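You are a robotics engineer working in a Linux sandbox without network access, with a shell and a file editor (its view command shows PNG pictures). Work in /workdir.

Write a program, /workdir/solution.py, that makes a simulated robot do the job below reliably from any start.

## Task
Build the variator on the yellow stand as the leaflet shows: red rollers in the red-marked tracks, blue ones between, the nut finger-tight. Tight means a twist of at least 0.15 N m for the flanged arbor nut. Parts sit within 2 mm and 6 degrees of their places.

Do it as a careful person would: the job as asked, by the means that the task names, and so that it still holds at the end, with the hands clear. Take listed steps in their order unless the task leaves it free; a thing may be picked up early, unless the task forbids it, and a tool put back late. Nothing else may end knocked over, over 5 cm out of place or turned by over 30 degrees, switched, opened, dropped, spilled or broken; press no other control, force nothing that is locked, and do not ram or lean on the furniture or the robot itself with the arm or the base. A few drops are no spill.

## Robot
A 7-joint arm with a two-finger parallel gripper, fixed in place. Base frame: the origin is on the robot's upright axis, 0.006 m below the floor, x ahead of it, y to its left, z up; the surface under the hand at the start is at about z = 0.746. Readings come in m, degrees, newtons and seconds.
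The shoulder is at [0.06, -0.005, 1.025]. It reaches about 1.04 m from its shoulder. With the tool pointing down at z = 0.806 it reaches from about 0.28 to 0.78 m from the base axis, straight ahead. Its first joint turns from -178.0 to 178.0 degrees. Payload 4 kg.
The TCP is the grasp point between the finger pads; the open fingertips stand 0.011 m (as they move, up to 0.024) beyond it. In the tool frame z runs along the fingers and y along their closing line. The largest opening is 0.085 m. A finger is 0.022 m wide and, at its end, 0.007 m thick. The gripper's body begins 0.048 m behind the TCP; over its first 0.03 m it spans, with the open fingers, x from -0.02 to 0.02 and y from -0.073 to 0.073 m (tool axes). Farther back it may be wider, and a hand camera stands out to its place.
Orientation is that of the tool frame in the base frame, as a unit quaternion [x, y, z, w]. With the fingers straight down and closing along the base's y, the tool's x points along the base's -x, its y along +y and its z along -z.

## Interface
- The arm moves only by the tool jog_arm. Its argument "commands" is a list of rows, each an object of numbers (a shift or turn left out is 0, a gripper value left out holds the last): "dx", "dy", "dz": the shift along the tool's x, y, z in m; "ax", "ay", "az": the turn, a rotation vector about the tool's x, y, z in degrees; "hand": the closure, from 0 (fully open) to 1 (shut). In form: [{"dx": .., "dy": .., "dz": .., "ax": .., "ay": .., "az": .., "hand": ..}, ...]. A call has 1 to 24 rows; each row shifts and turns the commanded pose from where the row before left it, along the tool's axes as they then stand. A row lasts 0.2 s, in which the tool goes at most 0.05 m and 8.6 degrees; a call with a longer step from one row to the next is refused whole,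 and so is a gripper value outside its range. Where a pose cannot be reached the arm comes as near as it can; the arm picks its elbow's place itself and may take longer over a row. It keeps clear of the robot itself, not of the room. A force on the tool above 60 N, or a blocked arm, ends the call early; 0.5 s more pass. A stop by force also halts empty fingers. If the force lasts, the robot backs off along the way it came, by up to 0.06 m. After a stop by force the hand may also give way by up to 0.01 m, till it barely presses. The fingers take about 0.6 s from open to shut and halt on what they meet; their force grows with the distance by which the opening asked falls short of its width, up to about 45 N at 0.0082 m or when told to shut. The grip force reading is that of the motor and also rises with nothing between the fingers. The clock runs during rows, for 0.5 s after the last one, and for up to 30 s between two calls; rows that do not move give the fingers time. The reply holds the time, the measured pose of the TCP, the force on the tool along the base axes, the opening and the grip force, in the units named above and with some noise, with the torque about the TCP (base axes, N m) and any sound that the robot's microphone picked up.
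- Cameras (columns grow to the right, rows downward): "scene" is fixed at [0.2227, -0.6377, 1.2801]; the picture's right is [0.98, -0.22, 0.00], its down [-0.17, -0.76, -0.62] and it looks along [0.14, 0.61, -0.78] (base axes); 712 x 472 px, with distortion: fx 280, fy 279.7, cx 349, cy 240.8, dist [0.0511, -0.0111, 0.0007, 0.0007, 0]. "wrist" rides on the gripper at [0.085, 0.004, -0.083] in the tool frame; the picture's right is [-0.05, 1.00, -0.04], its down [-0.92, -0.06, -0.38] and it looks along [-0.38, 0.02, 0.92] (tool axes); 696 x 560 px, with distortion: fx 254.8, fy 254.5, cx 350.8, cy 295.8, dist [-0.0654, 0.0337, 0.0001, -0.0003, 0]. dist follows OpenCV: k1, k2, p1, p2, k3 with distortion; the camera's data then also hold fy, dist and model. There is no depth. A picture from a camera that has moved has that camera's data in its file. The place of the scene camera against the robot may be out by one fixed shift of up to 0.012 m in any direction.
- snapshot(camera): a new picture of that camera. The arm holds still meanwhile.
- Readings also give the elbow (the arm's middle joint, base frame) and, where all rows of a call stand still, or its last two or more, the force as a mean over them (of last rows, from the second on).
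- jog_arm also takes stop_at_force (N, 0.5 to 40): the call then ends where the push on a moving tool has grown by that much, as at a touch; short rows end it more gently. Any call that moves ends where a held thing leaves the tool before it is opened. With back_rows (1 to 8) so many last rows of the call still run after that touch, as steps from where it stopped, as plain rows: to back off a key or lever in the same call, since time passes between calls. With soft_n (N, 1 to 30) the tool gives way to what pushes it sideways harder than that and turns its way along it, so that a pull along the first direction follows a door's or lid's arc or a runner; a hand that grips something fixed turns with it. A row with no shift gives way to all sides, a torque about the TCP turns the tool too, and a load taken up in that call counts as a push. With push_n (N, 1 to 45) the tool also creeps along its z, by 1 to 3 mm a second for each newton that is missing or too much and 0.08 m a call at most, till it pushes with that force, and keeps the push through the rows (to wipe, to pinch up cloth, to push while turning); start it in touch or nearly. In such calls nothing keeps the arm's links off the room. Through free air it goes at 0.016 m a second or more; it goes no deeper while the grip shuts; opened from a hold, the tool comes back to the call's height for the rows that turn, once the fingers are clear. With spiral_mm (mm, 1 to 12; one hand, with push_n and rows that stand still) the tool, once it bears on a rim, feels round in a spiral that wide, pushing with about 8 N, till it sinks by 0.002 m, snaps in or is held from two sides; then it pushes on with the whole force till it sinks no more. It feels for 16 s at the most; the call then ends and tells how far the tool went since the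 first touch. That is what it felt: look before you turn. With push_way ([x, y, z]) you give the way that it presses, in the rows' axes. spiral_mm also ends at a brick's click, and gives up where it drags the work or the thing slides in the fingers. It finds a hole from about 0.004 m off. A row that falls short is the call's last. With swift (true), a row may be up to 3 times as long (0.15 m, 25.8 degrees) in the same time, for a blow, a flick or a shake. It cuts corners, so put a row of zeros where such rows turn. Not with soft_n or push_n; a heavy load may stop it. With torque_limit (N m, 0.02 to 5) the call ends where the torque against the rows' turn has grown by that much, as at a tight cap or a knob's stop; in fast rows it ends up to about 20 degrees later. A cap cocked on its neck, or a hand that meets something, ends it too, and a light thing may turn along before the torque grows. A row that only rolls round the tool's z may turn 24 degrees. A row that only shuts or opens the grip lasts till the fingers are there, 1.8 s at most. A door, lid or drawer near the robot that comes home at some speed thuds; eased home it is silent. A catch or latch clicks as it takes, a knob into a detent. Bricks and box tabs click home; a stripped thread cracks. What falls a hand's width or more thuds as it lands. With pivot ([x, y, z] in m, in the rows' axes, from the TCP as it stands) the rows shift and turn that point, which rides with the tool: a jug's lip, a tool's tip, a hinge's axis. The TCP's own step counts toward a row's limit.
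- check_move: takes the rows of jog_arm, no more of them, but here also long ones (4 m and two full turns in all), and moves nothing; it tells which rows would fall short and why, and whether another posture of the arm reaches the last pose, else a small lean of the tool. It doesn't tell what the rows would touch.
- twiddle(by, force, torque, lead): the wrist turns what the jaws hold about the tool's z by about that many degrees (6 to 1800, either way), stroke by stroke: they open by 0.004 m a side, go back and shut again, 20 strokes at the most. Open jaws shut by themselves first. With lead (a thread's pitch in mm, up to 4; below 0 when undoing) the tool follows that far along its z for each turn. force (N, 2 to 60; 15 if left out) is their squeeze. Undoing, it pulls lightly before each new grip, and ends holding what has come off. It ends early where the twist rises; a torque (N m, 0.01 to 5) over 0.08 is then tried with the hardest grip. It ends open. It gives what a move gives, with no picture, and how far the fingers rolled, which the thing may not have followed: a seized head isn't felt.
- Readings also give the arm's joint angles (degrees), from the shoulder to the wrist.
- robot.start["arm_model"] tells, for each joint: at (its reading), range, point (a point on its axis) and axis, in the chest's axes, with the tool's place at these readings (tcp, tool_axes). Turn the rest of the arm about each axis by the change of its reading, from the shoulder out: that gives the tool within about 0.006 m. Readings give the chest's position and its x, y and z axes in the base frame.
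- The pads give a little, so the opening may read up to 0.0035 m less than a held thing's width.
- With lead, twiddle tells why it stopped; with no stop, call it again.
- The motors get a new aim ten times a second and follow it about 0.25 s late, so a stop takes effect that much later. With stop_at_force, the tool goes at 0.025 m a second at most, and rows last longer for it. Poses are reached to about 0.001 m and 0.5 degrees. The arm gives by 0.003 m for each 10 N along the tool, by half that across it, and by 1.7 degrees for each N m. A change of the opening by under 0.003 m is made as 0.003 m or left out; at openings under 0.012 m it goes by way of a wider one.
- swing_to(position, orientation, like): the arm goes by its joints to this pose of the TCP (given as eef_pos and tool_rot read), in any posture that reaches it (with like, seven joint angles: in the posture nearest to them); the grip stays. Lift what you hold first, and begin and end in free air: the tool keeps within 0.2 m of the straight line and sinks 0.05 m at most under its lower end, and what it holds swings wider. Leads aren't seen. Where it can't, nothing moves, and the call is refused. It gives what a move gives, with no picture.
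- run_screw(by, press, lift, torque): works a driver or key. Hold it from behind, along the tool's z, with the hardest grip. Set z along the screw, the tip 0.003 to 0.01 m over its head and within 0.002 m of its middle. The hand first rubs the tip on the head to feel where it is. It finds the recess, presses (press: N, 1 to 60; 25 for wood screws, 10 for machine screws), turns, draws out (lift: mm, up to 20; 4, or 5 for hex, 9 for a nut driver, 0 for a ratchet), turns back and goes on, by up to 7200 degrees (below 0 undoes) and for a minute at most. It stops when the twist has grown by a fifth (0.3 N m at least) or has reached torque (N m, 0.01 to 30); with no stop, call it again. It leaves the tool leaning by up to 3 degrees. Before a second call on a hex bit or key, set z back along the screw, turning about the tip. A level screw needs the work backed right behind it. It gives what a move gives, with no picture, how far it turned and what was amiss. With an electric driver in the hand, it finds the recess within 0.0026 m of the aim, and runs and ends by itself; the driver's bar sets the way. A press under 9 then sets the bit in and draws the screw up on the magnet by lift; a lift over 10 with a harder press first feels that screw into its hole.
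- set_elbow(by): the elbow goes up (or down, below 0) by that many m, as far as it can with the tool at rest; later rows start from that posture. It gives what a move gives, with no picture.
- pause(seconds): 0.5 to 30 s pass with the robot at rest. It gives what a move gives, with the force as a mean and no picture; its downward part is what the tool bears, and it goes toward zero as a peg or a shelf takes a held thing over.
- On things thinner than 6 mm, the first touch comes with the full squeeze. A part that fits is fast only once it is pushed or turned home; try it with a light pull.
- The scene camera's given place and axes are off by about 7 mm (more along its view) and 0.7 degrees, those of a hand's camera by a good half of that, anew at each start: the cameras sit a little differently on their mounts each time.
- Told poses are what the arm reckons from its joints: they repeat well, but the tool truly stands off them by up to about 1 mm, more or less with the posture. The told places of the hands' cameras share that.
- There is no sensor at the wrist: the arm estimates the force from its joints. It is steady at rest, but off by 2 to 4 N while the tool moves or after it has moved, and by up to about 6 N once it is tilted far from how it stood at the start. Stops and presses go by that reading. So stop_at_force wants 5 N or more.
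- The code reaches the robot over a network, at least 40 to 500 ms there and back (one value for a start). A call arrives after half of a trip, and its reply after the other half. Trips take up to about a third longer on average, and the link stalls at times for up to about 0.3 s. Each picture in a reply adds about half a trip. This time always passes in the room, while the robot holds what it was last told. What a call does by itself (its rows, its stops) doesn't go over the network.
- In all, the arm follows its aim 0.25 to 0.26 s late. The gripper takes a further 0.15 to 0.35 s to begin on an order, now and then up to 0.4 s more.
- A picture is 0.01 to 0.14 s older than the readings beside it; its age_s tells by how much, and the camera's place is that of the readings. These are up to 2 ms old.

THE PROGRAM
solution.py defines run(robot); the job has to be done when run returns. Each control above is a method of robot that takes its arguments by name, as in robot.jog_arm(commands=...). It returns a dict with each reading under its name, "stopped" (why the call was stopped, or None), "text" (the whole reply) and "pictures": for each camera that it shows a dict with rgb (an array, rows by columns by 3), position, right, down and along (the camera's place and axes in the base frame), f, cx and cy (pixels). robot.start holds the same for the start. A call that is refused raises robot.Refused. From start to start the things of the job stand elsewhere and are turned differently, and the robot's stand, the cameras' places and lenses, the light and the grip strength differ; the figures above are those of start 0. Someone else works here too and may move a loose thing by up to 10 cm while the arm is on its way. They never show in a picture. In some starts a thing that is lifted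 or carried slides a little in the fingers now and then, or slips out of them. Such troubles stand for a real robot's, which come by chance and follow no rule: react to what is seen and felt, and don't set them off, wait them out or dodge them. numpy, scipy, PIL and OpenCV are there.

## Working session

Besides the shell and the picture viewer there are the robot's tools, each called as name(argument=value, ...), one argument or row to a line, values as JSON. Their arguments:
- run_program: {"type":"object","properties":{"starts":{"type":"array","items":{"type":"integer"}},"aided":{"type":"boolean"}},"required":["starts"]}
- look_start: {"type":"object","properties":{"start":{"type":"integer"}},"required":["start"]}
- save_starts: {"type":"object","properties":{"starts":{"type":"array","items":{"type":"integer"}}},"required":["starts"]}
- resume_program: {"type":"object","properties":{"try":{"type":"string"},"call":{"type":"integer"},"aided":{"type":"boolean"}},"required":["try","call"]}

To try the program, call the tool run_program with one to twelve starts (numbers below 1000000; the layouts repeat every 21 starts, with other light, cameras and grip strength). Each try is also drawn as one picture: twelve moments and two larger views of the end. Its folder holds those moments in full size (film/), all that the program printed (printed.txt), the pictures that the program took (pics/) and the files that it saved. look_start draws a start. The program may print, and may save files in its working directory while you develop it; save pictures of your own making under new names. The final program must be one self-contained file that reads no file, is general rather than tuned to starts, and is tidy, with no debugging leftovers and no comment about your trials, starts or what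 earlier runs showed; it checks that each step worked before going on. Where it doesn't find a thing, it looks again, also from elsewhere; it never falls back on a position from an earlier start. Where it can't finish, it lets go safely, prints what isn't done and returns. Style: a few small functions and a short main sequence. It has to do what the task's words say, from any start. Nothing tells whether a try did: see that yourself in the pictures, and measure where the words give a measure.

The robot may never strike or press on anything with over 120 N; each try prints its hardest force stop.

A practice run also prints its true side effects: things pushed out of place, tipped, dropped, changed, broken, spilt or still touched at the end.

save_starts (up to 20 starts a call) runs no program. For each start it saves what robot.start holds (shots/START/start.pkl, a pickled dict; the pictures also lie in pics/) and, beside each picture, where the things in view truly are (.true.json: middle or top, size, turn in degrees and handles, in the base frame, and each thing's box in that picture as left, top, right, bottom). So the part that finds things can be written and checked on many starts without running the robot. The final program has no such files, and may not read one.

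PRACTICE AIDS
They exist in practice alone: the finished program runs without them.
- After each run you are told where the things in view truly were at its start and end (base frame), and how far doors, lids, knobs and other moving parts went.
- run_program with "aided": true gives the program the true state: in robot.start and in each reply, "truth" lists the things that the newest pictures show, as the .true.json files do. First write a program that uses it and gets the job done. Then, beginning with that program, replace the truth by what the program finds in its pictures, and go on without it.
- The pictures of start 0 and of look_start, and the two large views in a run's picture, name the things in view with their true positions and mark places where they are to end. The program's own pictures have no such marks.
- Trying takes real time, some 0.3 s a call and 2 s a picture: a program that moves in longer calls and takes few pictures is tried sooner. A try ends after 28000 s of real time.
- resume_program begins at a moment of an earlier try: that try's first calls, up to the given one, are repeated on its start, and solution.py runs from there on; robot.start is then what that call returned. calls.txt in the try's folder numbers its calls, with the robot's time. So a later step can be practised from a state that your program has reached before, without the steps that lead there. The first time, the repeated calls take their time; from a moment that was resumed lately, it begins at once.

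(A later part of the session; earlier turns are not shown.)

```bash
cd /workdir; sed -n 900,1406p solution.py
```

```text
        layers += [around(middle(thing), 60, 2, np.arange(table + 27, outline(thing)[:, 2].max(), 9))
                   for thing in self.built[:1] + self.loose
                   if is_large(thing.shape) and length((middle(thing) - centre)[:2]) < radius + 60]
        spots = np.vstack([layer.reshape(-1, 3) for layer in layers])
        across, behind = (spots @ axis[:3] + axis[3] for axis in inv(self.leaflet)[:2])
        return spots[(np.abs(behind + 170) < 330) & ((np.abs(across) > 215) | (behind < 0))]

    def plausibility(self, thing):
        """A sighting's score, less if it lies on something known or where a close look showed nothing.

        It is nil inside the table or another thing, and in mid air.
        """
        centre, height = middle(thing), outline(thing)[:, 2].min() - self.foot[2]
        score = thing.score if height < 28 else 0
        for others, axes in ((self.built, 3), (self.loose, 2)):
            for other in others:
                gap = middle(other) - centre
                if height < -6 or length(gap[:axes]) < min(thing.shape.radius, other.shape.radius, 15):
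                    return 0
                if length(gap[:2]) < other.shape.radius:
                    score = 0.75 * thing.score
        return score * 0.85 ** sum(length(centre - blank) < 12 for blank in self.blanks)

    def is_mistaken(self, thing, views):
        """Whether another of the small rings, which look alike from above, fits this sighting better."""
        part, rings = thing.shape, [other for other in self.parts if other.kind.count == 1 and not is_large(other)]
        rivals = (refined(Thing(other, thing.pose @ shift(z=part.height - other.height)), views, LEVEL)
                  for other in rings if other is not part)
        return part in rings and max(map(self.plausibility, rivals)) > self.plausibility(thing)

    def note(self, sightings, least):
        """Take the best of these sightings for the parts that are missing."""
        for thing in sorted(sightings, key=self.plausibility, reverse=True):
            if self.missing(thing.shape) and self.plausibility(thing) > least:
                self.loose.append(thing)

    def look_for(self, part, views, centre, radius, seats=()):
        """Sightings of such parts about this place, other than in these seats; the clear ones are noted."""
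        spots, sightings = self.spots(centre, radius), []
        for rest in part.kind.rests:
            if self.missing(part):
                roughs = candidates(part, views, spots, part.aspects(rest, 20), 30)
                roughs = sorted(roughs, key=self.plausibility, reverse=True)[:4 + 2 * part.kind.count]
                found = [pinpoint(rough, views, [rest]) for rough in roughs]
                sightings += [thing for thing in found if not any(sits_in(thing, seat) for seat in seats)
                              and sum(view.shows(outline(thing), part).mean() for view in views) > 1.2
                              and not self.is_mistaken(thing, nearest(views, middle(thing)))]
                self.note(sightings, CERTAIN)
        return sightings

    def forget(self, thing):
        self.loose = [other for other in self.loose if other is not thing]

    def overhangs(self, thing):
        """Whether the part lies on a board with its middle out over the edge."""
        def ground(centre, radius):
            ring = centre + np.c_[circle(radius, 40), np.zeros(40)]
            return np.median([tone(view.colours(ring))[:, :2] for view in nearest(self.views, centre)], 0)

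        foot = np.r_[middle(thing)[:2], outline(thing)[:, 2].min()]
        bare = length(ground(foot, 22) - np.median(ground(self.foot, 110), 0)) < 0.12
        return foot[2] > self.foot[2] + 5 and 0.46 < bare.mean() < 0.9

    def register(self, views):
        """Bring the poses of the built parts into line with these close views."""
        def moved(by):
            return [Thing(thing.shape, nudged(thing.pose, by)) for thing in self.built]

        def scene(by):
            return [(view, thing) for view in views for thing in moved(by) if is_large(thing.shape)]

        self.built = moved(fit(scene, (1, 1, 1)))

    def follow_spin(self, views):
        """See how far the movable face, with all that is on it, has spun; its posts and their guides show it."""
        def spun_by(angle, things):
            spin = shift(*self.foot) @ turn(angle * Z) @ shift(*-self.foot)
            return [Thing(thing.shape, spin @ thing.pose) for thing in things]

        upper = self.built[self.face:]
        marks = [thing for thing in upper if thing.shape.kind.name in ("movable face", "slide guide")]
        marks.append(Thing(Shape(POSTS, self.size), upper[0].pose))
        angle = max(range(-30, 31), key=lambda by: sum(likeness(mark, views) for mark in spun_by(by, marks)))
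        face, *others = spun_by(angle, upper)
        self.built[self.face:] = refined(face, views, (1, 1, 0.5, 0.01, 0.01, 0.5)), *others

    def add(self, thing, views):
        """Count the part as built in. The movable face shows which tracks are marked red."""
        def redness(angle):
            marks = carry(thing.pose, [self.size * carry(turn((angle + third) * Z), [38, 0, 12])
                                       for third in (0, 120, 240)])
            return sum(tone(view.colours(marks))[:, 0].sum() for view in views)

        if thing.shape.kind.prisms is MOVABLE:
            self.face, self.red_track = len(self.built), max((30, 90), key=redness)
        self.built.append(thing)

    def confirm(self, part, seats, views, least=FAINT):
        """Whether the views show such a part in one of these seats; if so, it counts as built in."""
        angles = range(0, part.kind.period if part.kind.name in ("movable face", "nut") else 1, 5)
        for seat in seats:
            home = best_spin(Thing(part, seat), views, angles, (2, 2, 0.3, 0.1, 0.1, 3))
            spots = around(seat[:3, 3], 4, 1, seat[2, 3] + np.arange(12))
            free = leaning(*candidates(part, views, spots, [attitude(home.pose)]), views)
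            if home.score > least and (sits_in(free, seat) or free.score < home.score + 0.15):
                self.add(home, views)
                return True
            self.note([free], CREDIBLE)
        return False

    def seats(self, part, held=False):
        """The vacant poses for the part in the variator; a held roller keeps the fingers off the hub."""
        kind, size = part.kind, self.size
        if kind.count == 1 and kind.prisms is not RAMP:
            pose = self.built[0].pose @ shift(z=kind.seat * size)
            if kind.prisms is MOVABLE:
                pose[:2, 3] = middle(self.built[-1])[:2]
            return [pose]
        if self.face is None:
            return []
        face = self.built[self.face]
        pose = face.pose @ shift(z=(kind.seat - face.shape.kind.seat) * size)
        if kind.prisms is RAMP:
            return [pose]
        if kind.prisms is GUIDE:
            ways = [shift(45.4 * size)]
        else:
            track = turn((self.red_track + (0 if kind.name == "red roller" else 60)) * Z)
            place = track @ shift((26.3 + 2.5 * held) * size)
            ways = [place @ turn(side * X) @ shift(z=-7 * size) for side in (90, -90)]
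        seats = [Thing(part, pose @ turn(third * Z) @ way) for third in (0, 120, 240) for way in ways]
        taken = [middle(thing) for thing in self.built if thing.shape is part]
        return [seat.pose for seat in seats if all(length(middle(seat) - place) > 20 for place in taken)]

    def clearings(self, part):
        """Plain, empty places beside the stand, the best first."""
        def clutter(spot):
            patch = around(spot, part.radius + 14, 2, [spot[2] + 5])
            edges = [length(sample(v.slant, v.pixels(patch))).mean() for v in nearest(self.views, spot)]
            return np.mean(edges) + sum(length(middle(thing) - spot) < thing.shape.radius + part.radius + 35
                                        for thing in self.loose)

        spots = self.foot + np.c_[circle(110 + part.radius, 24), np.zeros(24)]
        return sorted(spots[np.abs(length((spots - self.arm.shoulder)[:, :2]) - 510) < 170], key=clutter)[:3]

    def is_free(self, tool, opening, things):
        """Whether the hand is clear of the table, the leaflet and these things, and the wrist of everything."""
        sheet = carry(self.leaflet @ turn(60 * X), lattice(range(-228, 229, 6), range(24, 310, 6), [4]))
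        limbs = ((Thing(hand(round(opening)), tool), -9, things), (Thing(self.wrist, tool), 12, self.things()))
        return all(outline(limb)[:, 2].min() > self.foot[2] + clearance
                   and not overlap(limb, [sheet, *map(outline, obstacles)]) for limb, clearance, obstacles in limbs)

    def ways(self, goals, held, slant, rise, things):
        """Tool poses that put the held part in one of these poses from this height, the best first."""
        tools = (np.reshape(goals, (-1, 1, 4, 4)) @ held.shape.spins @ inv(held.pose)).reshape(-1, 4, 4)
        tools = tools[(slope(-tools[:, :3, 2]) < slant) & (np.abs(tools[:, 2, 1]) < 0.12)]
        return (tool for tool in sorted(tools, key=self.arm.effort)
                if self.arm.reaches(tool) and self.arm.reaches(nudged(tool, rise * Z))
                and self.is_free(tool, 40, things))

    def headroom(self, part):
        """How far over its seat the part is clear of the arbor."""
        return self.built[0].shape.height - part.kind.seat * self.size + (18 if part.kind.prisms is ROLLER else 12)

    def way_to_seat(self, held):
        part = held.shape
        return next(self.ways(self.seats(part, True), held, part.kind.slant, self.headroom(part), []), None)

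    def ways_to_table(self, held, laying, spots):
        """Tool poses that lay the held part down in this way, each with the part as it then lies."""
        fallen = Thing(held.shape, nudged(held.pose, about=laying.short * Y))
        for spot, pose in product(spots, held.shape.aspects(laying.rest, 45)):
            for tool in islice(self.ways([shift(*spot + 4 * Z) @ pose], fallen, 52, 30, self.things()), 1):
                yield tool, Thing(held.shape, tool @ fallen.pose)

    def way_to_table(self, held, taken):
        """Of the best ways to lay the held part down, that which suits the next grasp.

        Where none does, it is the one least like the ways it lay when it was taken in these grasps.
        """
        def cost(way):
            tool, laid = way
            novelty = min(length(difference(laid.pose, grasp.thing.pose)[1]) for grasp in taken)
            return self.arm.effort(tool) + next(self.plans([laid]), [2000])[0] * (1 - novelty / 1000)

        spots = self.clearings(held.shape)
        ways = (list(self.ways_to_table(held, laying, spots)) for laying in layings(held.shape.kind))
        return min(next(filter(None, ways), []), key=cost, default=None)

    def can_take(self, grasp, grazes):
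        """Whether the hand can come to the part and close on it, grazing so many points of other things at most."""
        others = [outline(thing) for thing in self.things() if thing is not grasp.thing]
        halted = nudged(grasp.tool, 6 * grasp.shallow * Z)
        return (self.arm.reaches(grasp.tool) and self.arm.reaches(nudged(grasp.tool, 30 * Z))
                and self.is_free(grasp.tool, grasp.width + 4, [grasp.thing])
                and all(overlap(Thing(hand(round(grasp.width + play)), halted), others) <= grazes for play in (7, -2)))

    def serves(self, grasp, laying, spots):
        """Whether a part so taken can be built in, or laid down in this way."""
        if laying is BUILD_IN:
            return grasp.usual and self.way_to_seat(grasp.held) is not None
        return any(self.ways_to_table(grasp.held, laying, spots))

    def plans(self, things, like=None):
        """Costs and grasps, the best first, to build in one of these like parts or else to lay it down better."""
        def cost(grasp):
            change = 0 if like is None else length(difference(grasp.tool, like.tool)[1])
            bumps = carry(inv(grasp.tool), np.reshape(self.bumps, (-1, 3)))
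            return self.arm.effort(grasp.tool) + change / 10 + 15 * hand(round(grasp.width + 7)).contains(bumps).sum()

        part, spots = things[0].shape, self.clearings(things[0].shape)
        options = [grasp for thing in things for grasp in grasps(thing, self.foot[2])]
        aims = [BUILD_IN, *layings(part.kind)]
        costs = np.add.outer([cost(grasp) for grasp in options], [aim.cost for aim in aims])
        for grazes, risk in ((0, 0), (10, 300), (np.inf, 500)):
            can_take = lru_cache(None)(lambda number: self.can_take(options[number], grazes))
            for number, aim in zip(*np.unravel_index(costs.argsort(None), costs.shape)):
                if can_take(number) and self.serves(options[number], aims[aim], spots):
                    yield costs[number, aim] + risk, options[number]

    def choose_grasp(self, things, like=None):
        for _, grasp in self.plans(things, like):
            return grasp
        raise NoWay("there is no way to take it")


# ---------------------------------------------------------------- handling

PECKS = [(0, 0), (0, 0), *circle(0.8, 2), *circle(1.7, 2), *spun(circle(0.9, 4), 45),
         *circle(2.7, 2), *spun(circle(1.8, 4), 45)]


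class Fitter:
    """Moves the parts. held is the part in the hand, posed in the tool frame; taken lists the grasps so far."""

    def __init__(self, arm):
        self.arm, self.eye = arm, Eye(arm)
        self.bench = Bench(self.eye)
        self.held, self.taken = None, []

    def aloft(self, pose):
        """The pose, at a height where the hand clears all that is on the table."""
        lowest = min(pose[2, 3], outline(Thing(self.bench.wrist, pose))[:, 2].min() + 20)
        return self.arm.drawn_in(nudged(pose, (self.bench.foot[2] + 200 - lowest) * Z))

    def rise(self):
        above = self.aloft(self.arm.aim)
        if above[2, 3] > self.arm.pose[2, 3] + 5:
            self.arm.move(above)

    def fly_over(self, pose):
        self.rise()
        self.arm.travel(self.aloft(pose))

    def stepped_back(self, tool, rise, back=60, aside=0):
        """A free pose above the tool's from which the camera sees its work at another angle."""
        bench, work = self.bench, carry(tool, [18 * Z])
        ways = [(-back, aside, rise), (-back, -aside, rise), (0, 1.5 * aside, rise), (0, -1.5 * aside, rise)]
        for way in ways + [(0, 0, rise + 30)]:
            pose = self.arm.drawn_in(nudged(tool, carry(turn(heading(tool[:, 0]) * Z), way)))
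            camera = carry(pose, self.eye.mount[:3, 3])
            if bench.is_free(pose, 60, bench.things()) and in_sight(work, camera, bench.built).all():
                break
        return pose

    def look(self):
        held = [Thing(self.held.shape, self.arm.pose @ self.held.pose)] if self.arm.load else []
        return self.eye.look(self.bench.built + held)

    def look_round(self, target, distance=320):
        """Views of the target from three sides."""
        self.rise()
        self.arm.grip(85)
        views = [self.eye.look_at(target + np.r_[aside, 0], distance) for aside in circle(70, 3)]
        for view in views:
            view.blockers += self.bench.built
        return views

    def seek(self, part):
        """Find a part again: under the hand first, then by the stand, all over the table and in its seat."""
        bench, seats = self.bench, self.bench.seats(part)
        centre = np.r_[self.arm.pose[:2, 3], bench.foot[2]]
        sightings = bench.look_for(part, self.look_round(centre), centre, 180, seats)
        if bench.missing(part):
            close = self.look_round(bench.foot + 80 * Z, 220)
            sightings += bench.look_for(part, close, bench.foot, 180, seats)
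            if bench.missing(part):
                bench.views = close + self.eye.tour(bench.foot)
                sightings += bench.look_for(part, bench.views, bench.foot, 620, seats)
            if bench.missing(part) and not bench.confirm(part, seats, close, CREDIBLE):
                bench.note(sightings, CREDIBLE)

    def inspect(self, grasp):
        """Bring the open fingers close over a part, and see from two sides how it lies."""
        arm, thing = self.arm, grasp.thing
        viewpoint = self.stepped_back(grasp.tool, 55, aside=45)
        self.fly_over(viewpoint)
        arm.grip(grasp.width + 7)
        arm.move(viewpoint)
        views = [self.look()]
        seen = pinpoint(thing, views, thing.shape.kind.rests)
        if seen.score > CREDIBLE:
            arm.move(arm.drawn_in(nudged(grasp.tool, 45 * Z)))
            arm.feel(nudged(grasp.tool, 22 * Z), speed=25)
            views.append(self.look())
            seen = pinpoint(thing, views, thing.shape.kind.rests)
        if seen.score < (CREDIBLE + CERTAIN) / 2 or likeness(seen, views[-1:]) < FAINT:
            self.bench.blanks.append(middle(thing))
            raise Trouble("it is not where it was seen")
        return seen

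    def approach(self, things):
        """Go to one of these parts; gives a grasp that suits the way it lies."""
        bench, first = self.bench, things[0]
        try:
            grasp = bench.choose_grasp(things)
            bench.forget(grasp.thing)
        except NoWay:
            bench.forget(first)
            bench.blanks.append(middle(first))
            grasp = bench.choose_grasp([pinpoint(first, self.look_round(middle(first)), first.shape.kind.rests)])
        for _ in range(3):
            planned, grasp = grasp, bench.choose_grasp([self.inspect(grasp)], grasp)
            if length(difference(grasp.tool, planned.tool)[1]) < 25 and grasp.width == planned.width:
                return grasp
        return grasp._replace(tool=nudged(grasp.tool, middle(self.inspect(grasp)) - middle(grasp.thing)))

    def pick(self, grasp):
        """Take the part and lift it."""
        arm, bench = self.arm, self.bench
        arm.move(nudged(grasp.tool, 18 * Z))
        short = arm.feel(grasp.tool, speed=14)
        if short > 3:
            tips = lattice([-8, 0, 8], np.array([-1, 1]) * (arm.opening / 2 + 3), [fingertip(arm.opening)])
            bench.bumps.append(carry(arm.pose, tips).reshape(-1, 3))
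        if short > 6.5:
            bench.loose.append(grasp.thing)
            raise Trouble("something is in the way of the fingers")
        arm.grip(grasp.width - (4 if grasp.shallow or short > 5 else 10))
        if abs(arm.opening - grasp.width) > 2.5:
            arm.grip(max(arm.opening, grasp.width) + 7)
            raise Trouble("the fingers missed it")
        arm.load, self.held = arm.opening, grasp.held
        self.taken.append(grasp)
        self.held.pose[:3, 3] -= carry(inv(grasp.tool), arm.pose[:3, 3]) * [1, 0, 1]
        bench.bumps.clear()
        arm.move(nudged(arm.aim, 30 * Z), speed=60)

    def check_hold(self, view):
        """See how the part sits in the fingers, as it may have slid. Only a large one shows its distance."""
        part, pose, line = self.held.shape, view.tool @ self.held.pose, view.tool[:3, 1]
        steady = refined(Thing(part, pose), [view], (1, 0.3, 0.3, 0.5, 2, 1), view.tool)
        ray, span = unit(pose[:3, 3] - view.pose[:3, 3]), np.arange(-9, 9.1, 0.5)
        spots = pose[:3, 3] + lattice(span, span if is_large(part) else [0]) @ [np.cross(ray, line), ray]
        attitudes = [turn(tilt * line) @ attitude(pose) @ turn(spin * Z)
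                     for tilt in range(-21, 22, 3) for spin in range(-6, 7, 2)]
        slid = refined(*candidates(part, [view], spots, attitudes), [view], (1, 0.5, 1, 1, 5, 2), view.tool)
        doubt = 0.1 if length(difference(steady.pose, pose)[0]) < 1.3 else 0
        seen = slid if slid.score > max(steady.score + doubt, FAINT) else steady
        self.held = Thing(part, inv(view.tool) @ seen.pose)

    def line_up(self):
        """Bring the held part over its seat; gives the tool's pose for that seat."""
        arm, bench, part = self.arm, self.bench, self.held.shape
        tool = bench.way_to_seat(self.held)
        if tool is None or abs(arm.load - part.kind.holds[0].width * part.size) > 2.5:
            raise Trouble("it cannot be built in as it is held")
        hover = nudged(tool, bench.headroom(part) * Z)
        self.fly_over(self.stepped_back(hover, 40))
        views = [self.look()]
        arm.move(hover, speed=80)
        views.append(self.look())
        bench.register(views)
        if bench.face:
            bench.follow_spin(views)
        if part.kind.count == 1:
            self.check_hold(views[1])
        tools = (np.array(bench.seats(part, True))[:, None] @ part.spins @ inv(self.held.pose)).reshape(-1, 4, 4)
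        tool = min(tools, key=lambda option: sum(map(length, difference(option, tool))))
        if slope(-tool[:3, 2]) > 1.5 * part.kind.slant:
            raise Trouble("it has turned in the fingers")
        return tool

    def insert(self, tool):
        """Lower the held part into its fit, trying close by where it catches."""
        arm, part = self.arm, self.held.shape
        goal = nudged(tool, part.kind.proud * part.size * Z)
        goal[2, 3] = max(goal[2, 3], outline(self.bench.built[0])[:, 2].max() - PALM + 3)
        short = arm.pose[2, 3] - goal[2, 3] - 4
        for aside in PECKS:
            aim = nudged(goal, goal[:3, :2] @ aside * [1, 1, 0])
            arm.move(nudged(aim, (short + 4) * Z), speed=30)
            short = arm.feel(nudged(aim, -2 * Z)) - 2
            if short < 2.5:
                return
        arm.move(nudged(tool, self.bench.headroom(part) * Z), speed=40)
        raise Trouble("it does not go in")

    def release(self, part):
        """Let go of the seated part, and draw back; gives views of it."""
        arm = self.arm
        if arm.load:
            arm.grip(arm.load + 4)
        arm.move(nudged(arm.aim, 25 * Z), speed=60)
        views = [self.look()]
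        arm.move(arm.drawn_in(nudged(arm.aim, max(self.bench.headroom(part) - 25, 0) * Z)))
        for viewpoint in [self.stepped_back(arm.aim, 10, *way) for way in ((45, 35), (100, -35))]:
            arm.move(viewpoint)
            views.append(self.look())
        return views

    def lay_down(self):
        """Set the held part down beside the stand, on its usual face if the hand can turn that far."""
        arm, bench, last = self.arm, self.bench, self.taken[-1]
        tool, laid = bench.way_to_table(self.held, self.taken[-3:]) or (last.tool, last.thing)
        self.fly_over(tool)
        arm.move(arm.drawn_in(nudged(tool, 55 * Z)))
        arm.feel(nudged(tool, 9 * Z), speed=25)
        if arm.feel(nudged(tool, -7 * Z)) > 25:
            raise Trouble("it does not come down to the table")
        bench.loose.append(laid)
        arm.grip(arm.load + 7)
        arm.move(nudged(arm.aim, 30 * Z), speed=60)

    def secure(self):
        """Move any roller that might roll off its board's edge to a safe place."""
        for thing in list(self.bench.loose):
            if thing.shape.kind.prisms is ROLLER and self.bench.overhangs(thing) and not self.arm.load:
                with suppress(Trouble):
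                    self.pick(self.approach([thing]))
                    self.lay_down()

    def attempt(self, part):
        """One try at building in a part of this kind; one that lies askew on the variator comes first."""
        if self.arm.load:
            self.lay_down()
        if self.bench.missing(part):
            self.seek(part)
        things = [thing for thing in self.bench.loose if thing.shape is part]
        askew = [thing for thing in things if length((middle(thing) - self.bench.foot)[:2]) < 56]
        if things:
            self.pick(self.approach(askew or things))
            self.insert(self.line_up())
            if not self.bench.confirm(part, self.bench.seats(part), self.release(part)):
                raise Trouble("it does not lie in its seat")

    def install(self, part):
        """Build in all parts of this kind, taking them anew or looking for them as need be."""
        reason = "it is not to be found"
        for _ in range(8 + 2 * part.kind.count):
            try:
                self.attempt(part)
            except Trouble as trouble:
                reason = trouble
            if sum(thing.shape is part for thing in self.bench.built) == part.kind.count:
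                return
        raise Trouble(f"{part.kind.name}: {reason}")

    def run_down(self, nut):
        """Twiddle the nut, following it down its thread; tells whether the twist rose well above finger-tight."""
        arm, size = self.arm, float(self.bench.size)
        width, out = nut.shape.kind.holds[0].width * size, heading(arm.outward(middle(nut)))
        grip = nut.pose[:3, 3] + (fingertip(width) + 4.5) * Z
        self.fly_over(shift(*grip) @ downward(out + wrapped(heading(nut.pose[:, 0]) - out, 60)))
        for share in (0, 0.35, 0.7, 0.7, 0.8, 0.9):
            arm.grip(width + 11)
            arm.feel(shift(*grip - share * THREAD * size * Z) @ downward(heading(arm.pose[:, 0])), speed=20)
            stopped = arm.call("twiddle", by=1800, force=15, torque=0.4, lead=PITCH * size)
            if share > 0.5 and "rose to the torque" in (stopped or ""):
                return True
        arm.grip(width + 11)
        return False

    def tighten(self):
        """Tighten the nut, and see that it has come down on the washer."""
        nut = self.bench.built.pop()
        seat = nudged(self.bench.seats(nut.shape)[0], -THREAD * self.bench.size * Z)
        for _ in range(3):
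            with suppress(Trouble):
                if self.run_down(nut) and self.bench.confirm(nut.shape, [seat], self.release(nut.shape)):
                    return
        raise Trouble("the nut does not become tight")

    def withdraw(self):
        """Put down whatever is still held, and lift the hand clear."""
        if self.arm.load:
            with suppress(Trouble):
                self.lay_down()
        with suppress(Trouble):
            self.rise()


def run(robot):
    steps = [kind.name for kind in KINDS] + ["tightening"]
    try:
        fitter = Fitter(Arm(robot))
        try:
            fitter.secure()
            for part in fitter.bench.parts:
                fitter.install(part)
                steps.pop(0)
            fitter.tighten()
        finally:
            fitter.withdraw()
        print("The variator is built and its nut is tight.")
    except Trouble as trouble:
        print(f"Stopped ({trouble}). Not done: {', '.join(steps)}.")
```

```bash
cd /workdir; ls dev; ls runs | tail -30; cat dev/replay.py; cat dev/ed.py; cat dev/mk.py
```

```text
ba.py
base.py
bias.py
check_final.py
cross_test.py
drop_test.py
ed.py
ex1.py
ex2.py
ex3.py
ex4.py
f_drop.py
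f_park.py
lg
lib.py
log.py
mk.py
regrasp_test.py
replay.py
rz.py
show.py
spin_test.py
sum.py
survey_test.py
truth.pkl
x_flat.py
x_topple.py
038_start130
039_start119
039_start120
039_start122
039_start124
039_start151
040_start123
040_start127
040_start128
040_start131
040_start132
040_start133
041_start132
042_start132
043_start126
043_start129
043_start134
043_start135
043_start20
044_start137
044_start138
044_start139
044_start140
044_start141
045_start145
045_start149
045_start154
045_start163
045_start172
046_start145
# rebuilds the calibration of a final-build try from its saved pictures
exec(open('/workdir/dev/lib.py').read())
import json,os
def pictures(d):
    F=sorted(glob.glob(d+'/pics/*wrist.json'),key=lambda f:int(os.path.basename(f).split('_')[0]))
    N=[int(l.split()[0]) for l in open(d+'/calls.txt') if 'snapshot' in l]; N=[0,N[0]]+N[2:]
    assert len(N)==len(F),(len(N),len(F))
    return dict(zip(N,F))
def pic(f):
    p=json.load(open(f)); p['rgb']=cv2.imread(f[:-4]+'png')[:,:,::-1]; return p
def replay(d,start):
    P=pictures(d); S=pickle.load(open(f'/workdir/shots/{start}/start.pkl','rb'))
    class R: start=S
    arm=Arm(R); arm.travel=lambda g:None; it=iter(list(P)[1:])
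    class E(Eye):
        def picture(s,camera='wrist'): return pic(P[getattr(s,'n',None) or next(it)]) if camera=='wrist' else S['pictures']['scene']
    eye=E(arm); keep=Bench.look_for; Bench.look_for=lambda *a:[]; b=Bench(eye); Bench.look_for=keep
    b.sh={p.kind.name:p for p in b.parts}
    def view(n,opening): eye.n=n; arm.opening=opening; return eye.look(b.built)
    b.view=view
    return b
def sub(f,a,b):
    f=f if '/' in f else 'src/'+f
    s=open(f).read(); assert s.count(a)==1,(f,a,s.count(a)); open(f,'w').write(s.replace(a,b))
def between(f,a,b,new):
    f=f if '/' in f else 'src/'+f
    s=open(f).read(); i=s.index(a); j=s.index(b,i) if b else len(s); open(f,'w').write(s[:i]+new+s[j:])
import sys,glob
# mk.py [state.pkl] : development build (logging; resumes from a state).  mk.py final : the clean program
s=''.join(open(f).read() for f in sorted(glob.glob('/workdir/src/*.py')))
if sys.argv[1:]!=['final']:
    s+=open('/workdir/dev/log.py').read()
    R=None
    if len(sys.argv)>1 and sys.argv[1]!='-':
        import pickle,os
        R=pickle.load(open(sys.argv[1],'rb'))
        if 'gains' not in R:
            G={}; exec(open('/workdir/dev/lib.py').read(),G); R['gains']=G['dataset'](os.path.dirname(sys.argv[1]))[1][0].gains
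        R=pickle.dumps(R)
    s+='RESUME=%r\n'%R
    for f in sys.argv[2:]: s+=open(f).read()
compile(s,'solution.py','exec')
open('/workdir/solution.py','w').write(s)
```

```bash
cd /workdir; grep -rhoE "(it turns too hard[^\"']{0,160}|[^\"']{0,60}rose to the torque[^\"']{0,120})" runs/*/printed.txt 2>/dev/null | sed -E 's/[0-9]+(\.[0-9]+)?/N/g' | sort | uniq -c | sort -rn | head -20; grep -rh "twiddle" runs/*/printed.txt | sed -E 's/[0-9]+(\.[0-9]+)?/N/g' | cut -c1-260 | sort | uniq -c | sort -rn | head -20
```

```text
      3 it turns too hard, or the strokes slip, at about N N m []
      1 twiddle [N, -N, N] F [-N, N, N] M [N, N, N] w N N qN -N N N None []
      1 twiddle [N, -N, N] F [-N, N, -N] M [-N, N, -N] w N N qN -N N N None []
      1 twiddle [N, -N, N] F [-N, N, -N] M [-N, -N, -N] w N N qN -N N N it turns too hard, or the strokes slip, at about N N m []
      1 twiddle [N, -N, N] F [-N, -N, -N] M [-N, N, -N] w N N qN -N N N it turns too hard, or the strokes slip, at about N N m []
```

```bash
cd /workdir; cat dev/lg; cat dev/log.py; ls runs/043_start20 runs/046_start145; cat runs/046_start145/printed.txt | tail -40
```

```text
#!/bin/bash
grep -v '^\[[0-9]*\]     ' runs/$1*/log.txt | tr -s ' '

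# ---- development logging
import pickle as _pk, traceback as _tb, time as _time
np.set_printoptions(precision=2,suppress=True,linewidth=200)
_LOG=open('log.txt','w')
_N=[0,None]
import threading as _th, os as _os
def _dog():
    t0=_time.monotonic(); e=_th.Event()
    while True:
        e.wait(1+_os.getpid()%7/7)
        if free<300 or _time.monotonic()-t0>4200: log('WATCHDOG',free); _os._exit(3)
_th.Thread(target=_dog,daemon=True).start()
cv2.setNumThreads(1)
MAXTRIES=3
def lean(axis): return unit(np.cross(Z, axis)+1e-8*X) * np.degrees(np.arccos(np.clip(axis[2], -1, 1)))
class _Quit(BaseException): pass
def log(*a): print(f'[{_N[0]}]',*a,file=_LOG,flush=True)
def fmt(T,ref=None):
    if ref is not None: T=np.linalg.inv(ref)@T
    ax=T[:3,2]*np.sign(T[2,2]+1e-9)
    return f"{T[:3,3].round(1)} lean{lean(ax)[:2].round(1)} yaw{heading(T[:3,0]):.1f}"
def dif(a,b,frame=np.eye(4)): return ' '.join(str((x@frame[:3,:3]).round(1)) for x in difference(a,b))
_NAMES=dict(finned='finned',shim='brass',boss='long',movable='movable',red='red',blue='blue',ramp='notched',slide='slide',collar='short',washer='arbor w',nut='flanged')
def vs_truth(thing,frame=np.eye(4)):
    T=[t for t in _N[1].seen if t['name'].startswith(_NAMES[thing.shape.kind.name.split()[0]])]
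    if not T: return ''
    t=min(T,key=lambda t:length(np.array(t['centre'])*1000-middle(thing)))
    return f"truth{((np.array(t['centre'])*1000-middle(thing))@frame[:3,:3]).round(1)} t{t['tilt']}"
class Spy:
    def __init__(s,r): s.r=r; s.start=r.start; s.Refused=r.Refused; s.seen=[]; s.spun=[]; s.tries=0; _N[1]=s
    def __getattr__(s,name):
        def call(**k):
            try: rep=getattr(s.r,name)(**k)
            except s.Refused as e: log('REFUSED',name,e); raise
            _N[0]+=1; s.last=rep
            if name!='snapshot':
                o={a:b for a,b in k.items() if a not in('commands','position','orientation','like')}
                known=('time','eef_pos','tool_rot','contact_force','moment','opening','finger_force','joint','elbow','chest','mean force')
                extra=[l for l in rep['text'].split('\n') if not l.startswith(known)]
                log('   ',name,len(k.get('commands',[])),o or '',(np.array(rep['eef_pos'])*1000).round(1),'F',rep['contact_force'],'M',rep['moment'],'w',round(rep['opening']*1000,1),rep['finger_force'],'q347',[rep['joint angles'][i] for i in (2,3,6)],'t',rep['time'],'STOP' if rep['stopped'] else '')
                extra=[e for e in extra if 'by as much as was asked' not in e]
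                if extra: log('TEXT',name,extra)
            else: s.seen=rep.get('truth') or []
            return rep
        return call
def _wrap(owner,name):
    def deco(f):
        old=owner[name] if isinstance(owner,dict) else getattr(owner,name)
        def new(*a,**k): return f(old,*a,**k)
        owner.__setitem__(name,new) if isinstance(owner,dict) else setattr(owner,name,new)
    return deco
def _plain(things): return [(t.shape.kind.name if hasattr(t.shape,'kind') else None,t.pose) for t in things]
@_wrap(Eye,'look')
def _(old,self,blockers=()):
    v=old(self,blockers); v.n=_N[0]
    p=dict(v.picture,tool=v.tool,mount=self.mount,told=self.told,opening=self.arm.opening,armpose=self.arm.pose,truth=self.arm.robot.seen,blockers=_plain(blockers))
    p['rgb']=cv2.imencode('.png',p['rgb'])[1]
    _pk.dump(p,open(f'v{_N[0]:03d}.pkl','wb'))
    return v
@_wrap(globals(),'survey')
def _(old,eye):
    s,views=old(eye); log('cal',np.r_[difference(eye.mount,eye.told)],fmt(s.pose),'gains',eye.gains,'k',round(s.shape.size,3),round(s.score,2))
    _pk.dump((eye.told,eye.mount,s.pose,s.shape.size,{},[v.n for v in views]),open('cal.pkl','wb')); return s,views
@_wrap(Bench,'look_for')
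def _(old,self,part,*a,**k):
    n=len(self.loose); t=_time.process_time(); r=old(self,part,*a,**k); log('look_for',part.kind.name,f'{_time.process_time()-t:.0f}s',_sight(self,n),'MISSING' if self.missing(part) else ''); return r
def _sight(self,n): return ' '.join(f'{t.score:.2f} {(middle(t)-self.foot*Z).round()} t{length(lean(t.pose[:3,2])):.0f}' for t in self.loose[n:])
@_wrap(Bench,'note')
def _(old,self,S,least):
    n=len(self.loose); old(self,S,least)
    if least<CERTAIN and len(self.loose)>n: log('WEAK',_sight(self,n))
@_wrap(Bench,'choose_grasp')
def _(old,self,*a):
    t=_time.time(); g=old(self,*a); thing=g.thing; out=self.arm.outward(middle(thing))
    log(' grasp',thing.shape.kind.name,f'{thing.score:.2f}',(middle(thing)-self.foot*Z).round(1),f'r{length((middle(thing)-self.arm.shoulder)[:2]):.0f} t{length(lean(thing.pose[:3,2])):.0f}',vs_truth(thing,g.tool) if length(self.arm.pose[:3,3]-g.tool[:3,3])<40 else '',f'| tilt {np.degrees(np.arcsin(g.tool[2,0])):.0f} yaw {wrapped(heading(g.tool[:,0])-heading(out)):.0f} w {g.width:.1f}',f'{_time.time()-t:.0f}s'); return g
@_wrap(Bench,'register')
def _(old,self,views):
    b=list(self.built); old(self,views); log(' register',difference(self.built[0].pose,b[0].pose)[0].round(1))
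@_wrap(Bench,'follow_spin')
def _(old,self,views):
    b=list(self.built); old(self,views); f=self.face; y=heading(self.built[f].pose[:,0])
    log(' face',dif(self.built[f].pose,b[f].pose),f'{self.built[f].score:.2f}',*[f"err {wrapped(t['yaw']-y,120):.1f}" for t in _N[1].seen if t['name'].startswith('movable')],f'spin {wrapped(y-heading(b[0].pose[:,0]),120):.1f}')
@_wrap(Fitter,'check_hold')
def _(old,self,view):
    h=self.held; r=old(self,view); t=Thing(h.shape,view.tool@self.held.pose); log(' hold',(middle(self.held)-middle(h)).round(1),difference(self.held.pose,h.pose)[1].round(1),f'{likeness(t,[view]):.2f}',vs_truth(t,view.tool)); return r
@_wrap(Fitter,'insert')
def _(old,self,tool):
    n=_N[0]; feel=self.arm.feel; L=[]
    def f(*a,**k): r=feel(*a,**k); L.append(round(float(r)-2,1)); return r
    self.arm.feel=f
    try: r=old(self,tool)
    finally: del self.arm.feel; log(' insert',L)
    return r
@_wrap(globals(),'best_spin')
def _(old,*a,**k):
    r=old(*a,**k); _N[1].spun.append(r); return r
@_wrap(globals(),'leaning')
def _(old,*a):
    r=_N[1].free=old(*a); return r
@_wrap(Bench,'confirm')
def _(old,self,part,seats,*a):
    S=[Thing(part,p) for p in seats]; _N[1].spun=[]; r=old(self,part,seats,*a); L=_N[1].spun; t=L[-1]; seat=S[len(L)-1]
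    log(' confirm' if r else ' NOT CONFIRMED',(middle(t)-middle(seat)).round(1),' '.join(f'{t.score:.2f}' for t in L),vs_truth(t),'' if sits_in(_N[1].free,seat.pose) else f'FREE {_N[1].free.score:.2f} {fmt(_N[1].free.pose,seat.pose)}'); return r
for _n in ('lay_down','seek','run_down'):
    @_wrap(Fitter,_n)
    def _(old,self,*a):
        log(' '+old.__name__.upper()); return old(self,*a)
@_wrap(Fitter,'attempt')
def _(old,self,part):
    b=self.bench
    if b.__dict__.get('held'): self.held=Thing(part,b.held[0][1]); self.taken=[Grasp(Thing(part,b.held[1][1]),b.held[1][0],self.held,0,0,0)]; self.arm.load=self.arm.opening; b.held=None
    log('ATTEMPT',part.kind.name); _N[1].tries+=1
    if _N[1].tries>MAXTRIES+2*part.kind.count: raise _Quit()
    _pk.dump(dict(n=_N[0],told=self.eye.told,mount=self.eye.mount,gains=self.eye.gains,foot=b.foot,size=b.size,leaflet=b.leaflet,built=_plain(b.built),loose=_plain(b.loose),bumps=b.bumps,blanks=b.blanks,held=(_plain([self.held])[0],(self.taken[-1].tool,self.taken[-1].thing.pose)) if self.arm.load else None,face=b.face,red_track=b.red_track),open(f'state{_N[0]:03d}.pkl','wb'))
    try: return old(self,part)
    except Trouble as e: log(' TROUBLE',e); raise
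@_wrap(Bench,'__init__')
def _(old,self,eye):
    if not RESUME: return old(self,eye)
    d=_pk.loads(RESUME); _N[0]+=d['n']; eye.told,eye.mount,eye.gains=d['told'],d['mount'],d['gains']; self.blanks=[]; self.__dict__.update(d)
    self.arm,self.wrist=eye.arm,Shape(WRIST); self.parts=[Part(k,self.size) for k in KINDS]
    sh={p.kind.name:p for p in self.parts}; sh[None]=Shape(STAND,self.size)
    self.built,self.loose=([Thing(sh[n],p,1) for n,p in L] for L in (self.built,self.loose)); self.views=[eye.look()]
@_wrap(Fitter,'install')
def _(old,self,part):
    if sum(t.shape is part for t in self.bench.built)<part.kind.count:
        _N[1].tries=0
        try: old(self,part)
        except _Quit:
            log('SKIPPED',part.kind.name); print('SKIPPED',part.kind.name)
            if part.radius>40 or part.kind.name in ('boss','collar'): raise
            self.withdraw()
@_wrap(globals(),'run')
def _(old,robot):
    try: old(Spy(robot))
    except _Quit: log('QUIT')
    except Exception: log(_tb.format_exc()); raise
    log('END',f'cpu {_time.process_time():.0f}','mem',__import__('resource').getrusage(0).ru_maxrss//1024)
runs/043_start20:
cal.pkl
calls.txt
film
film.png
log.txt
pics
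printed.txt
solution.py
state027.pkl
state055.pkl
state083.pkl
state111.pkl
state139.pkl
state167.pkl
state195.pkl
state207.pkl
state242.pkl
state270.pkl
state298.pkl
state326.pkl
state354.pkl
state374.pkl
state409.pkl
state437.pkl
state465.pkl
state492.pkl
state519.pkl
state527.pkl
state562.pkl
v003.pkl
v005.pkl
v007.pkl
v009.pkl
v011.pkl
v013.pkl
v015.pkl
v017.pkl
v019.pkl
v021.pkl
v023.pkl
v025.pkl
v027.pkl
v031.pkl
v034.pkl
v041.pkl
v043.pkl
v050.pkl
v053.pkl
v055.pkl
v060.pkl
v063.pkl
v070.pkl
v072.pkl
v078.pkl
v081.pkl
v083.pkl
v088.pkl
v091.pkl
v098.pkl
v100.pkl
v106.pkl
v109.pkl
v111.pkl
v116.pkl
v119.pkl
v126.pkl
v128.pkl
v134.pkl
v137.pkl
v139.pkl
v144.pkl
v147.pkl
v154.pkl
v156.pkl
v162.pkl
v165.pkl
v167.pkl
v172.pkl
v175.pkl
v182.pkl
v184.pkl
v190.pkl
v193.pkl
v195.pkl
v200.pkl
v203.pkl
v219.pkl
v222.pkl
v229.pkl
v231.pkl
v237.pkl
v240.pkl
v242.pkl
v247.pkl
v250.pkl
v257.pkl
v259.pkl
v265.pkl
v268.pkl
v270.pkl
v275.pkl
v278.pkl
v285.pkl
v287.pkl
v293.pkl
v296.pkl
v298.pkl
v303.pkl
v306.pkl
v313.pkl
v315.pkl
v321.pkl
v324.pkl
v326.pkl
v331.pkl
v334.pkl
v341.pkl
v343.pkl
v349.pkl
v352.pkl
v354.pkl
v359.pkl
v362.pkl
v367.pkl
v370.pkl
v386.pkl
v389.pkl
v396.pkl
v398.pkl
v404.pkl
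v407.pkl
v409.pkl
v414.pkl
v417.pkl
v424.pkl
v426.pkl
v432.pkl
v435.pkl
v437.pkl
v442.pkl
v445.pkl
v452.pkl
v454.pkl
v460.pkl
v463.pkl
v465.pkl
v470.pkl
v473.pkl
v480.pkl
v482.pkl
v487.pkl
v490.pkl
v492.pkl
v497.pkl
v500.pkl
v507.pkl
v509.pkl
v514.pkl
v517.pkl
v519.pkl
v524.pkl
v527.pkl
v531.pkl
v533.pkl
v535.pkl
v539.pkl
v542.pkl
v547.pkl
v550.pkl
v555.pkl
v558.pkl
v574.pkl
v577.pkl
v584.pkl
v586.pkl
v591.pkl
v594.pkl
v596.pkl
v609.pkl
v612.pkl
v614.pkl

runs/046_start145:
calls.txt
film
film.png
pics
printed.txt
solution.py
start [0.4081, -0.3938, 0.8823] F [-0.7, 0.3, 0.9] M [0.03, 0.13, -0.11] w 0.0297 0.0 q7 -63.5 320.0 4 it turns too hard, or the strokes slip, at about 0.37 N m []
open [0.4081, -0.3938, 0.8823] F [-0.7, 0.4, 0.8] M [0.01, 0.13, -0.11] w 0.0297 0.1 q7 -63.5 None None None []
twiddle [0.4077, -0.393, 0.8834] F [-0.5, 1.3, -0.8] M [-0.23, -0.07, -0.11] w 0.0331 0.0 q7 -167.4 260.0 4 it turns too hard, or the strokes slip, at about 0.35 N m []
open [0.4077, -0.393, 0.8834] F [-0.5, 1.4, -0.8] M [-0.24, -0.07, -0.11] w 0.0299 0.0 q7 -167.4 None None None []
twiddle [0.408, -0.3933, 0.8839] F [-0.9, -0.3, -0.7] M [-0.04, 0.02, -0.27] w 0.032 0.0 q7 -65.3 204.0 4 it turns too hard, or the strokes slip, at about 0.36 N m []
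open [0.4081, -0.3933, 0.8838] F [-0.8, -0.3, -0.5] M [-0.04, 0.03, -0.25] w 0.0292 0.1 q7 -65.3 None None None []
twiddle [0.4083, -0.3935, 0.8848] F [-0.3, 0.4, -0.2] M [-0.06, 0.14, -0.22] w 0.0324 0.0 q7 -167.8 840.0 6 None []
open [0.4083, -0.3935, 0.8848] F [-0.4, 0.3, -0.1] M [-0.05, 0.13, -0.22] w 0.0297 0.0 q7 -167.8 None None None []
twiddle [0.4078, -0.3933, 0.8861] F [-0.3, 0.1, 1.3] M [0.01, 0.09, 0.02] w 0.0308 0.1 q7 -166.6 720.0 5 None []
shut [0.4079, -0.3933, 0.8862] F [-0.5, -0.1, 1.2] M [0.01, 0.05, 0.13] w 0.0196 20.8 q7 -166.5 None None None []
turn [0.4079, -0.3934, 0.8862] F [-0.6, -0.1, 1.5] M [-0.02, 0.0, 0.26] w 0.02 20.9 q7 -168.6 None None None []
turn [0.4079, -0.3934, 0.8861] F [-1.0, 0.0, 1.3] M [0.05, -0.04, 0.21] w 0.0205 21.1 q7 -171.3 None None None []
turn [0.4079, -0.3935, 0.8861] F [-0.8, -0.3, 0.7] M [-0.05, 0.04, 0.19] w 0.0207 20.6 q7 -173.9 None None None []
turn [0.4079, -0.3936, 0.8861] F [-0.8, -0.2, 0.6] M [0.01, 0.07, 0.14] w 0.0212 20.5 q7 -175.0 None None None []
turn [0.4079, -0.3937, 0.8862] F [-0.6, 0.1, 0.5] M [0.03, -0.08, 0.02] w 0.0212 20.9 q7 -174.9 None None None []
turn [0.4079, -0.3936, 0.8862] F [-0.9, -0.7, 0.6] M [0.15, -0.1, 0.09] w 0.0216 20.9 q7 -174.9 None None None []
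turn [0.4078, -0.3936, 0.8863] F [-1.9, -0.1, 0.5] M [0.28, -0.28, -0.07] w 0.0216 20.8 q7 -174.8 None None None []
turn [0.4079, -0.3937, 0.8863] F [-2.1, 0.4, -0.4] M [0.14, -0.19, 0.09] w 0.0221 20.6 q7 -175.3 None None None []
turn [0.4079, -0.3936, 0.8864] F [-1.9, 0.6, 2.0] M [0.11, 0.02, -0.01] w 0.0221 21.3 q7 -175.2 None None None []
turn [0.4079, -0.3934, 0.8865] F [0.9, -5.1, 0.1] M [0.01, -0.09, -0.1] w 0.0221 20.2 q7 -175.1 None None None []
turn [0.4075, -0.3928, 0.8865] F [8.8, -8.2, 0.6] M [0.01, -0.24, -0.16] w 0.0221 21.0 q7 -175.7 None None None []
turn [0.4062, -0.3913, 0.8872] F [11.5, -6.8, 1.2] M [-0.18, -0.38, -0.22] w 0.0221 20.7 q7 -175.2 None None None []
turn [0.404, -0.3892, 0.8891] F [15.2, -5.6, 4.3] M [0.05, -0.24, -0.18] w 0.0216 20.8 q7 -175.4 None None None []
turn [0.4028, -0.3877, 0.8893] F [17.0, -4.1, 4.1] M [-0.04, -0.27, -0.15] w 0.0216 20.9 q7 -175.4 None None None []
open [0.4052, -0.3901, 0.8894] F [-1.2, 1.5, 0.1] M [-0.16, 0.0, -0.26] w 0.0299 0.0 q7 -175.8 None None None []
```

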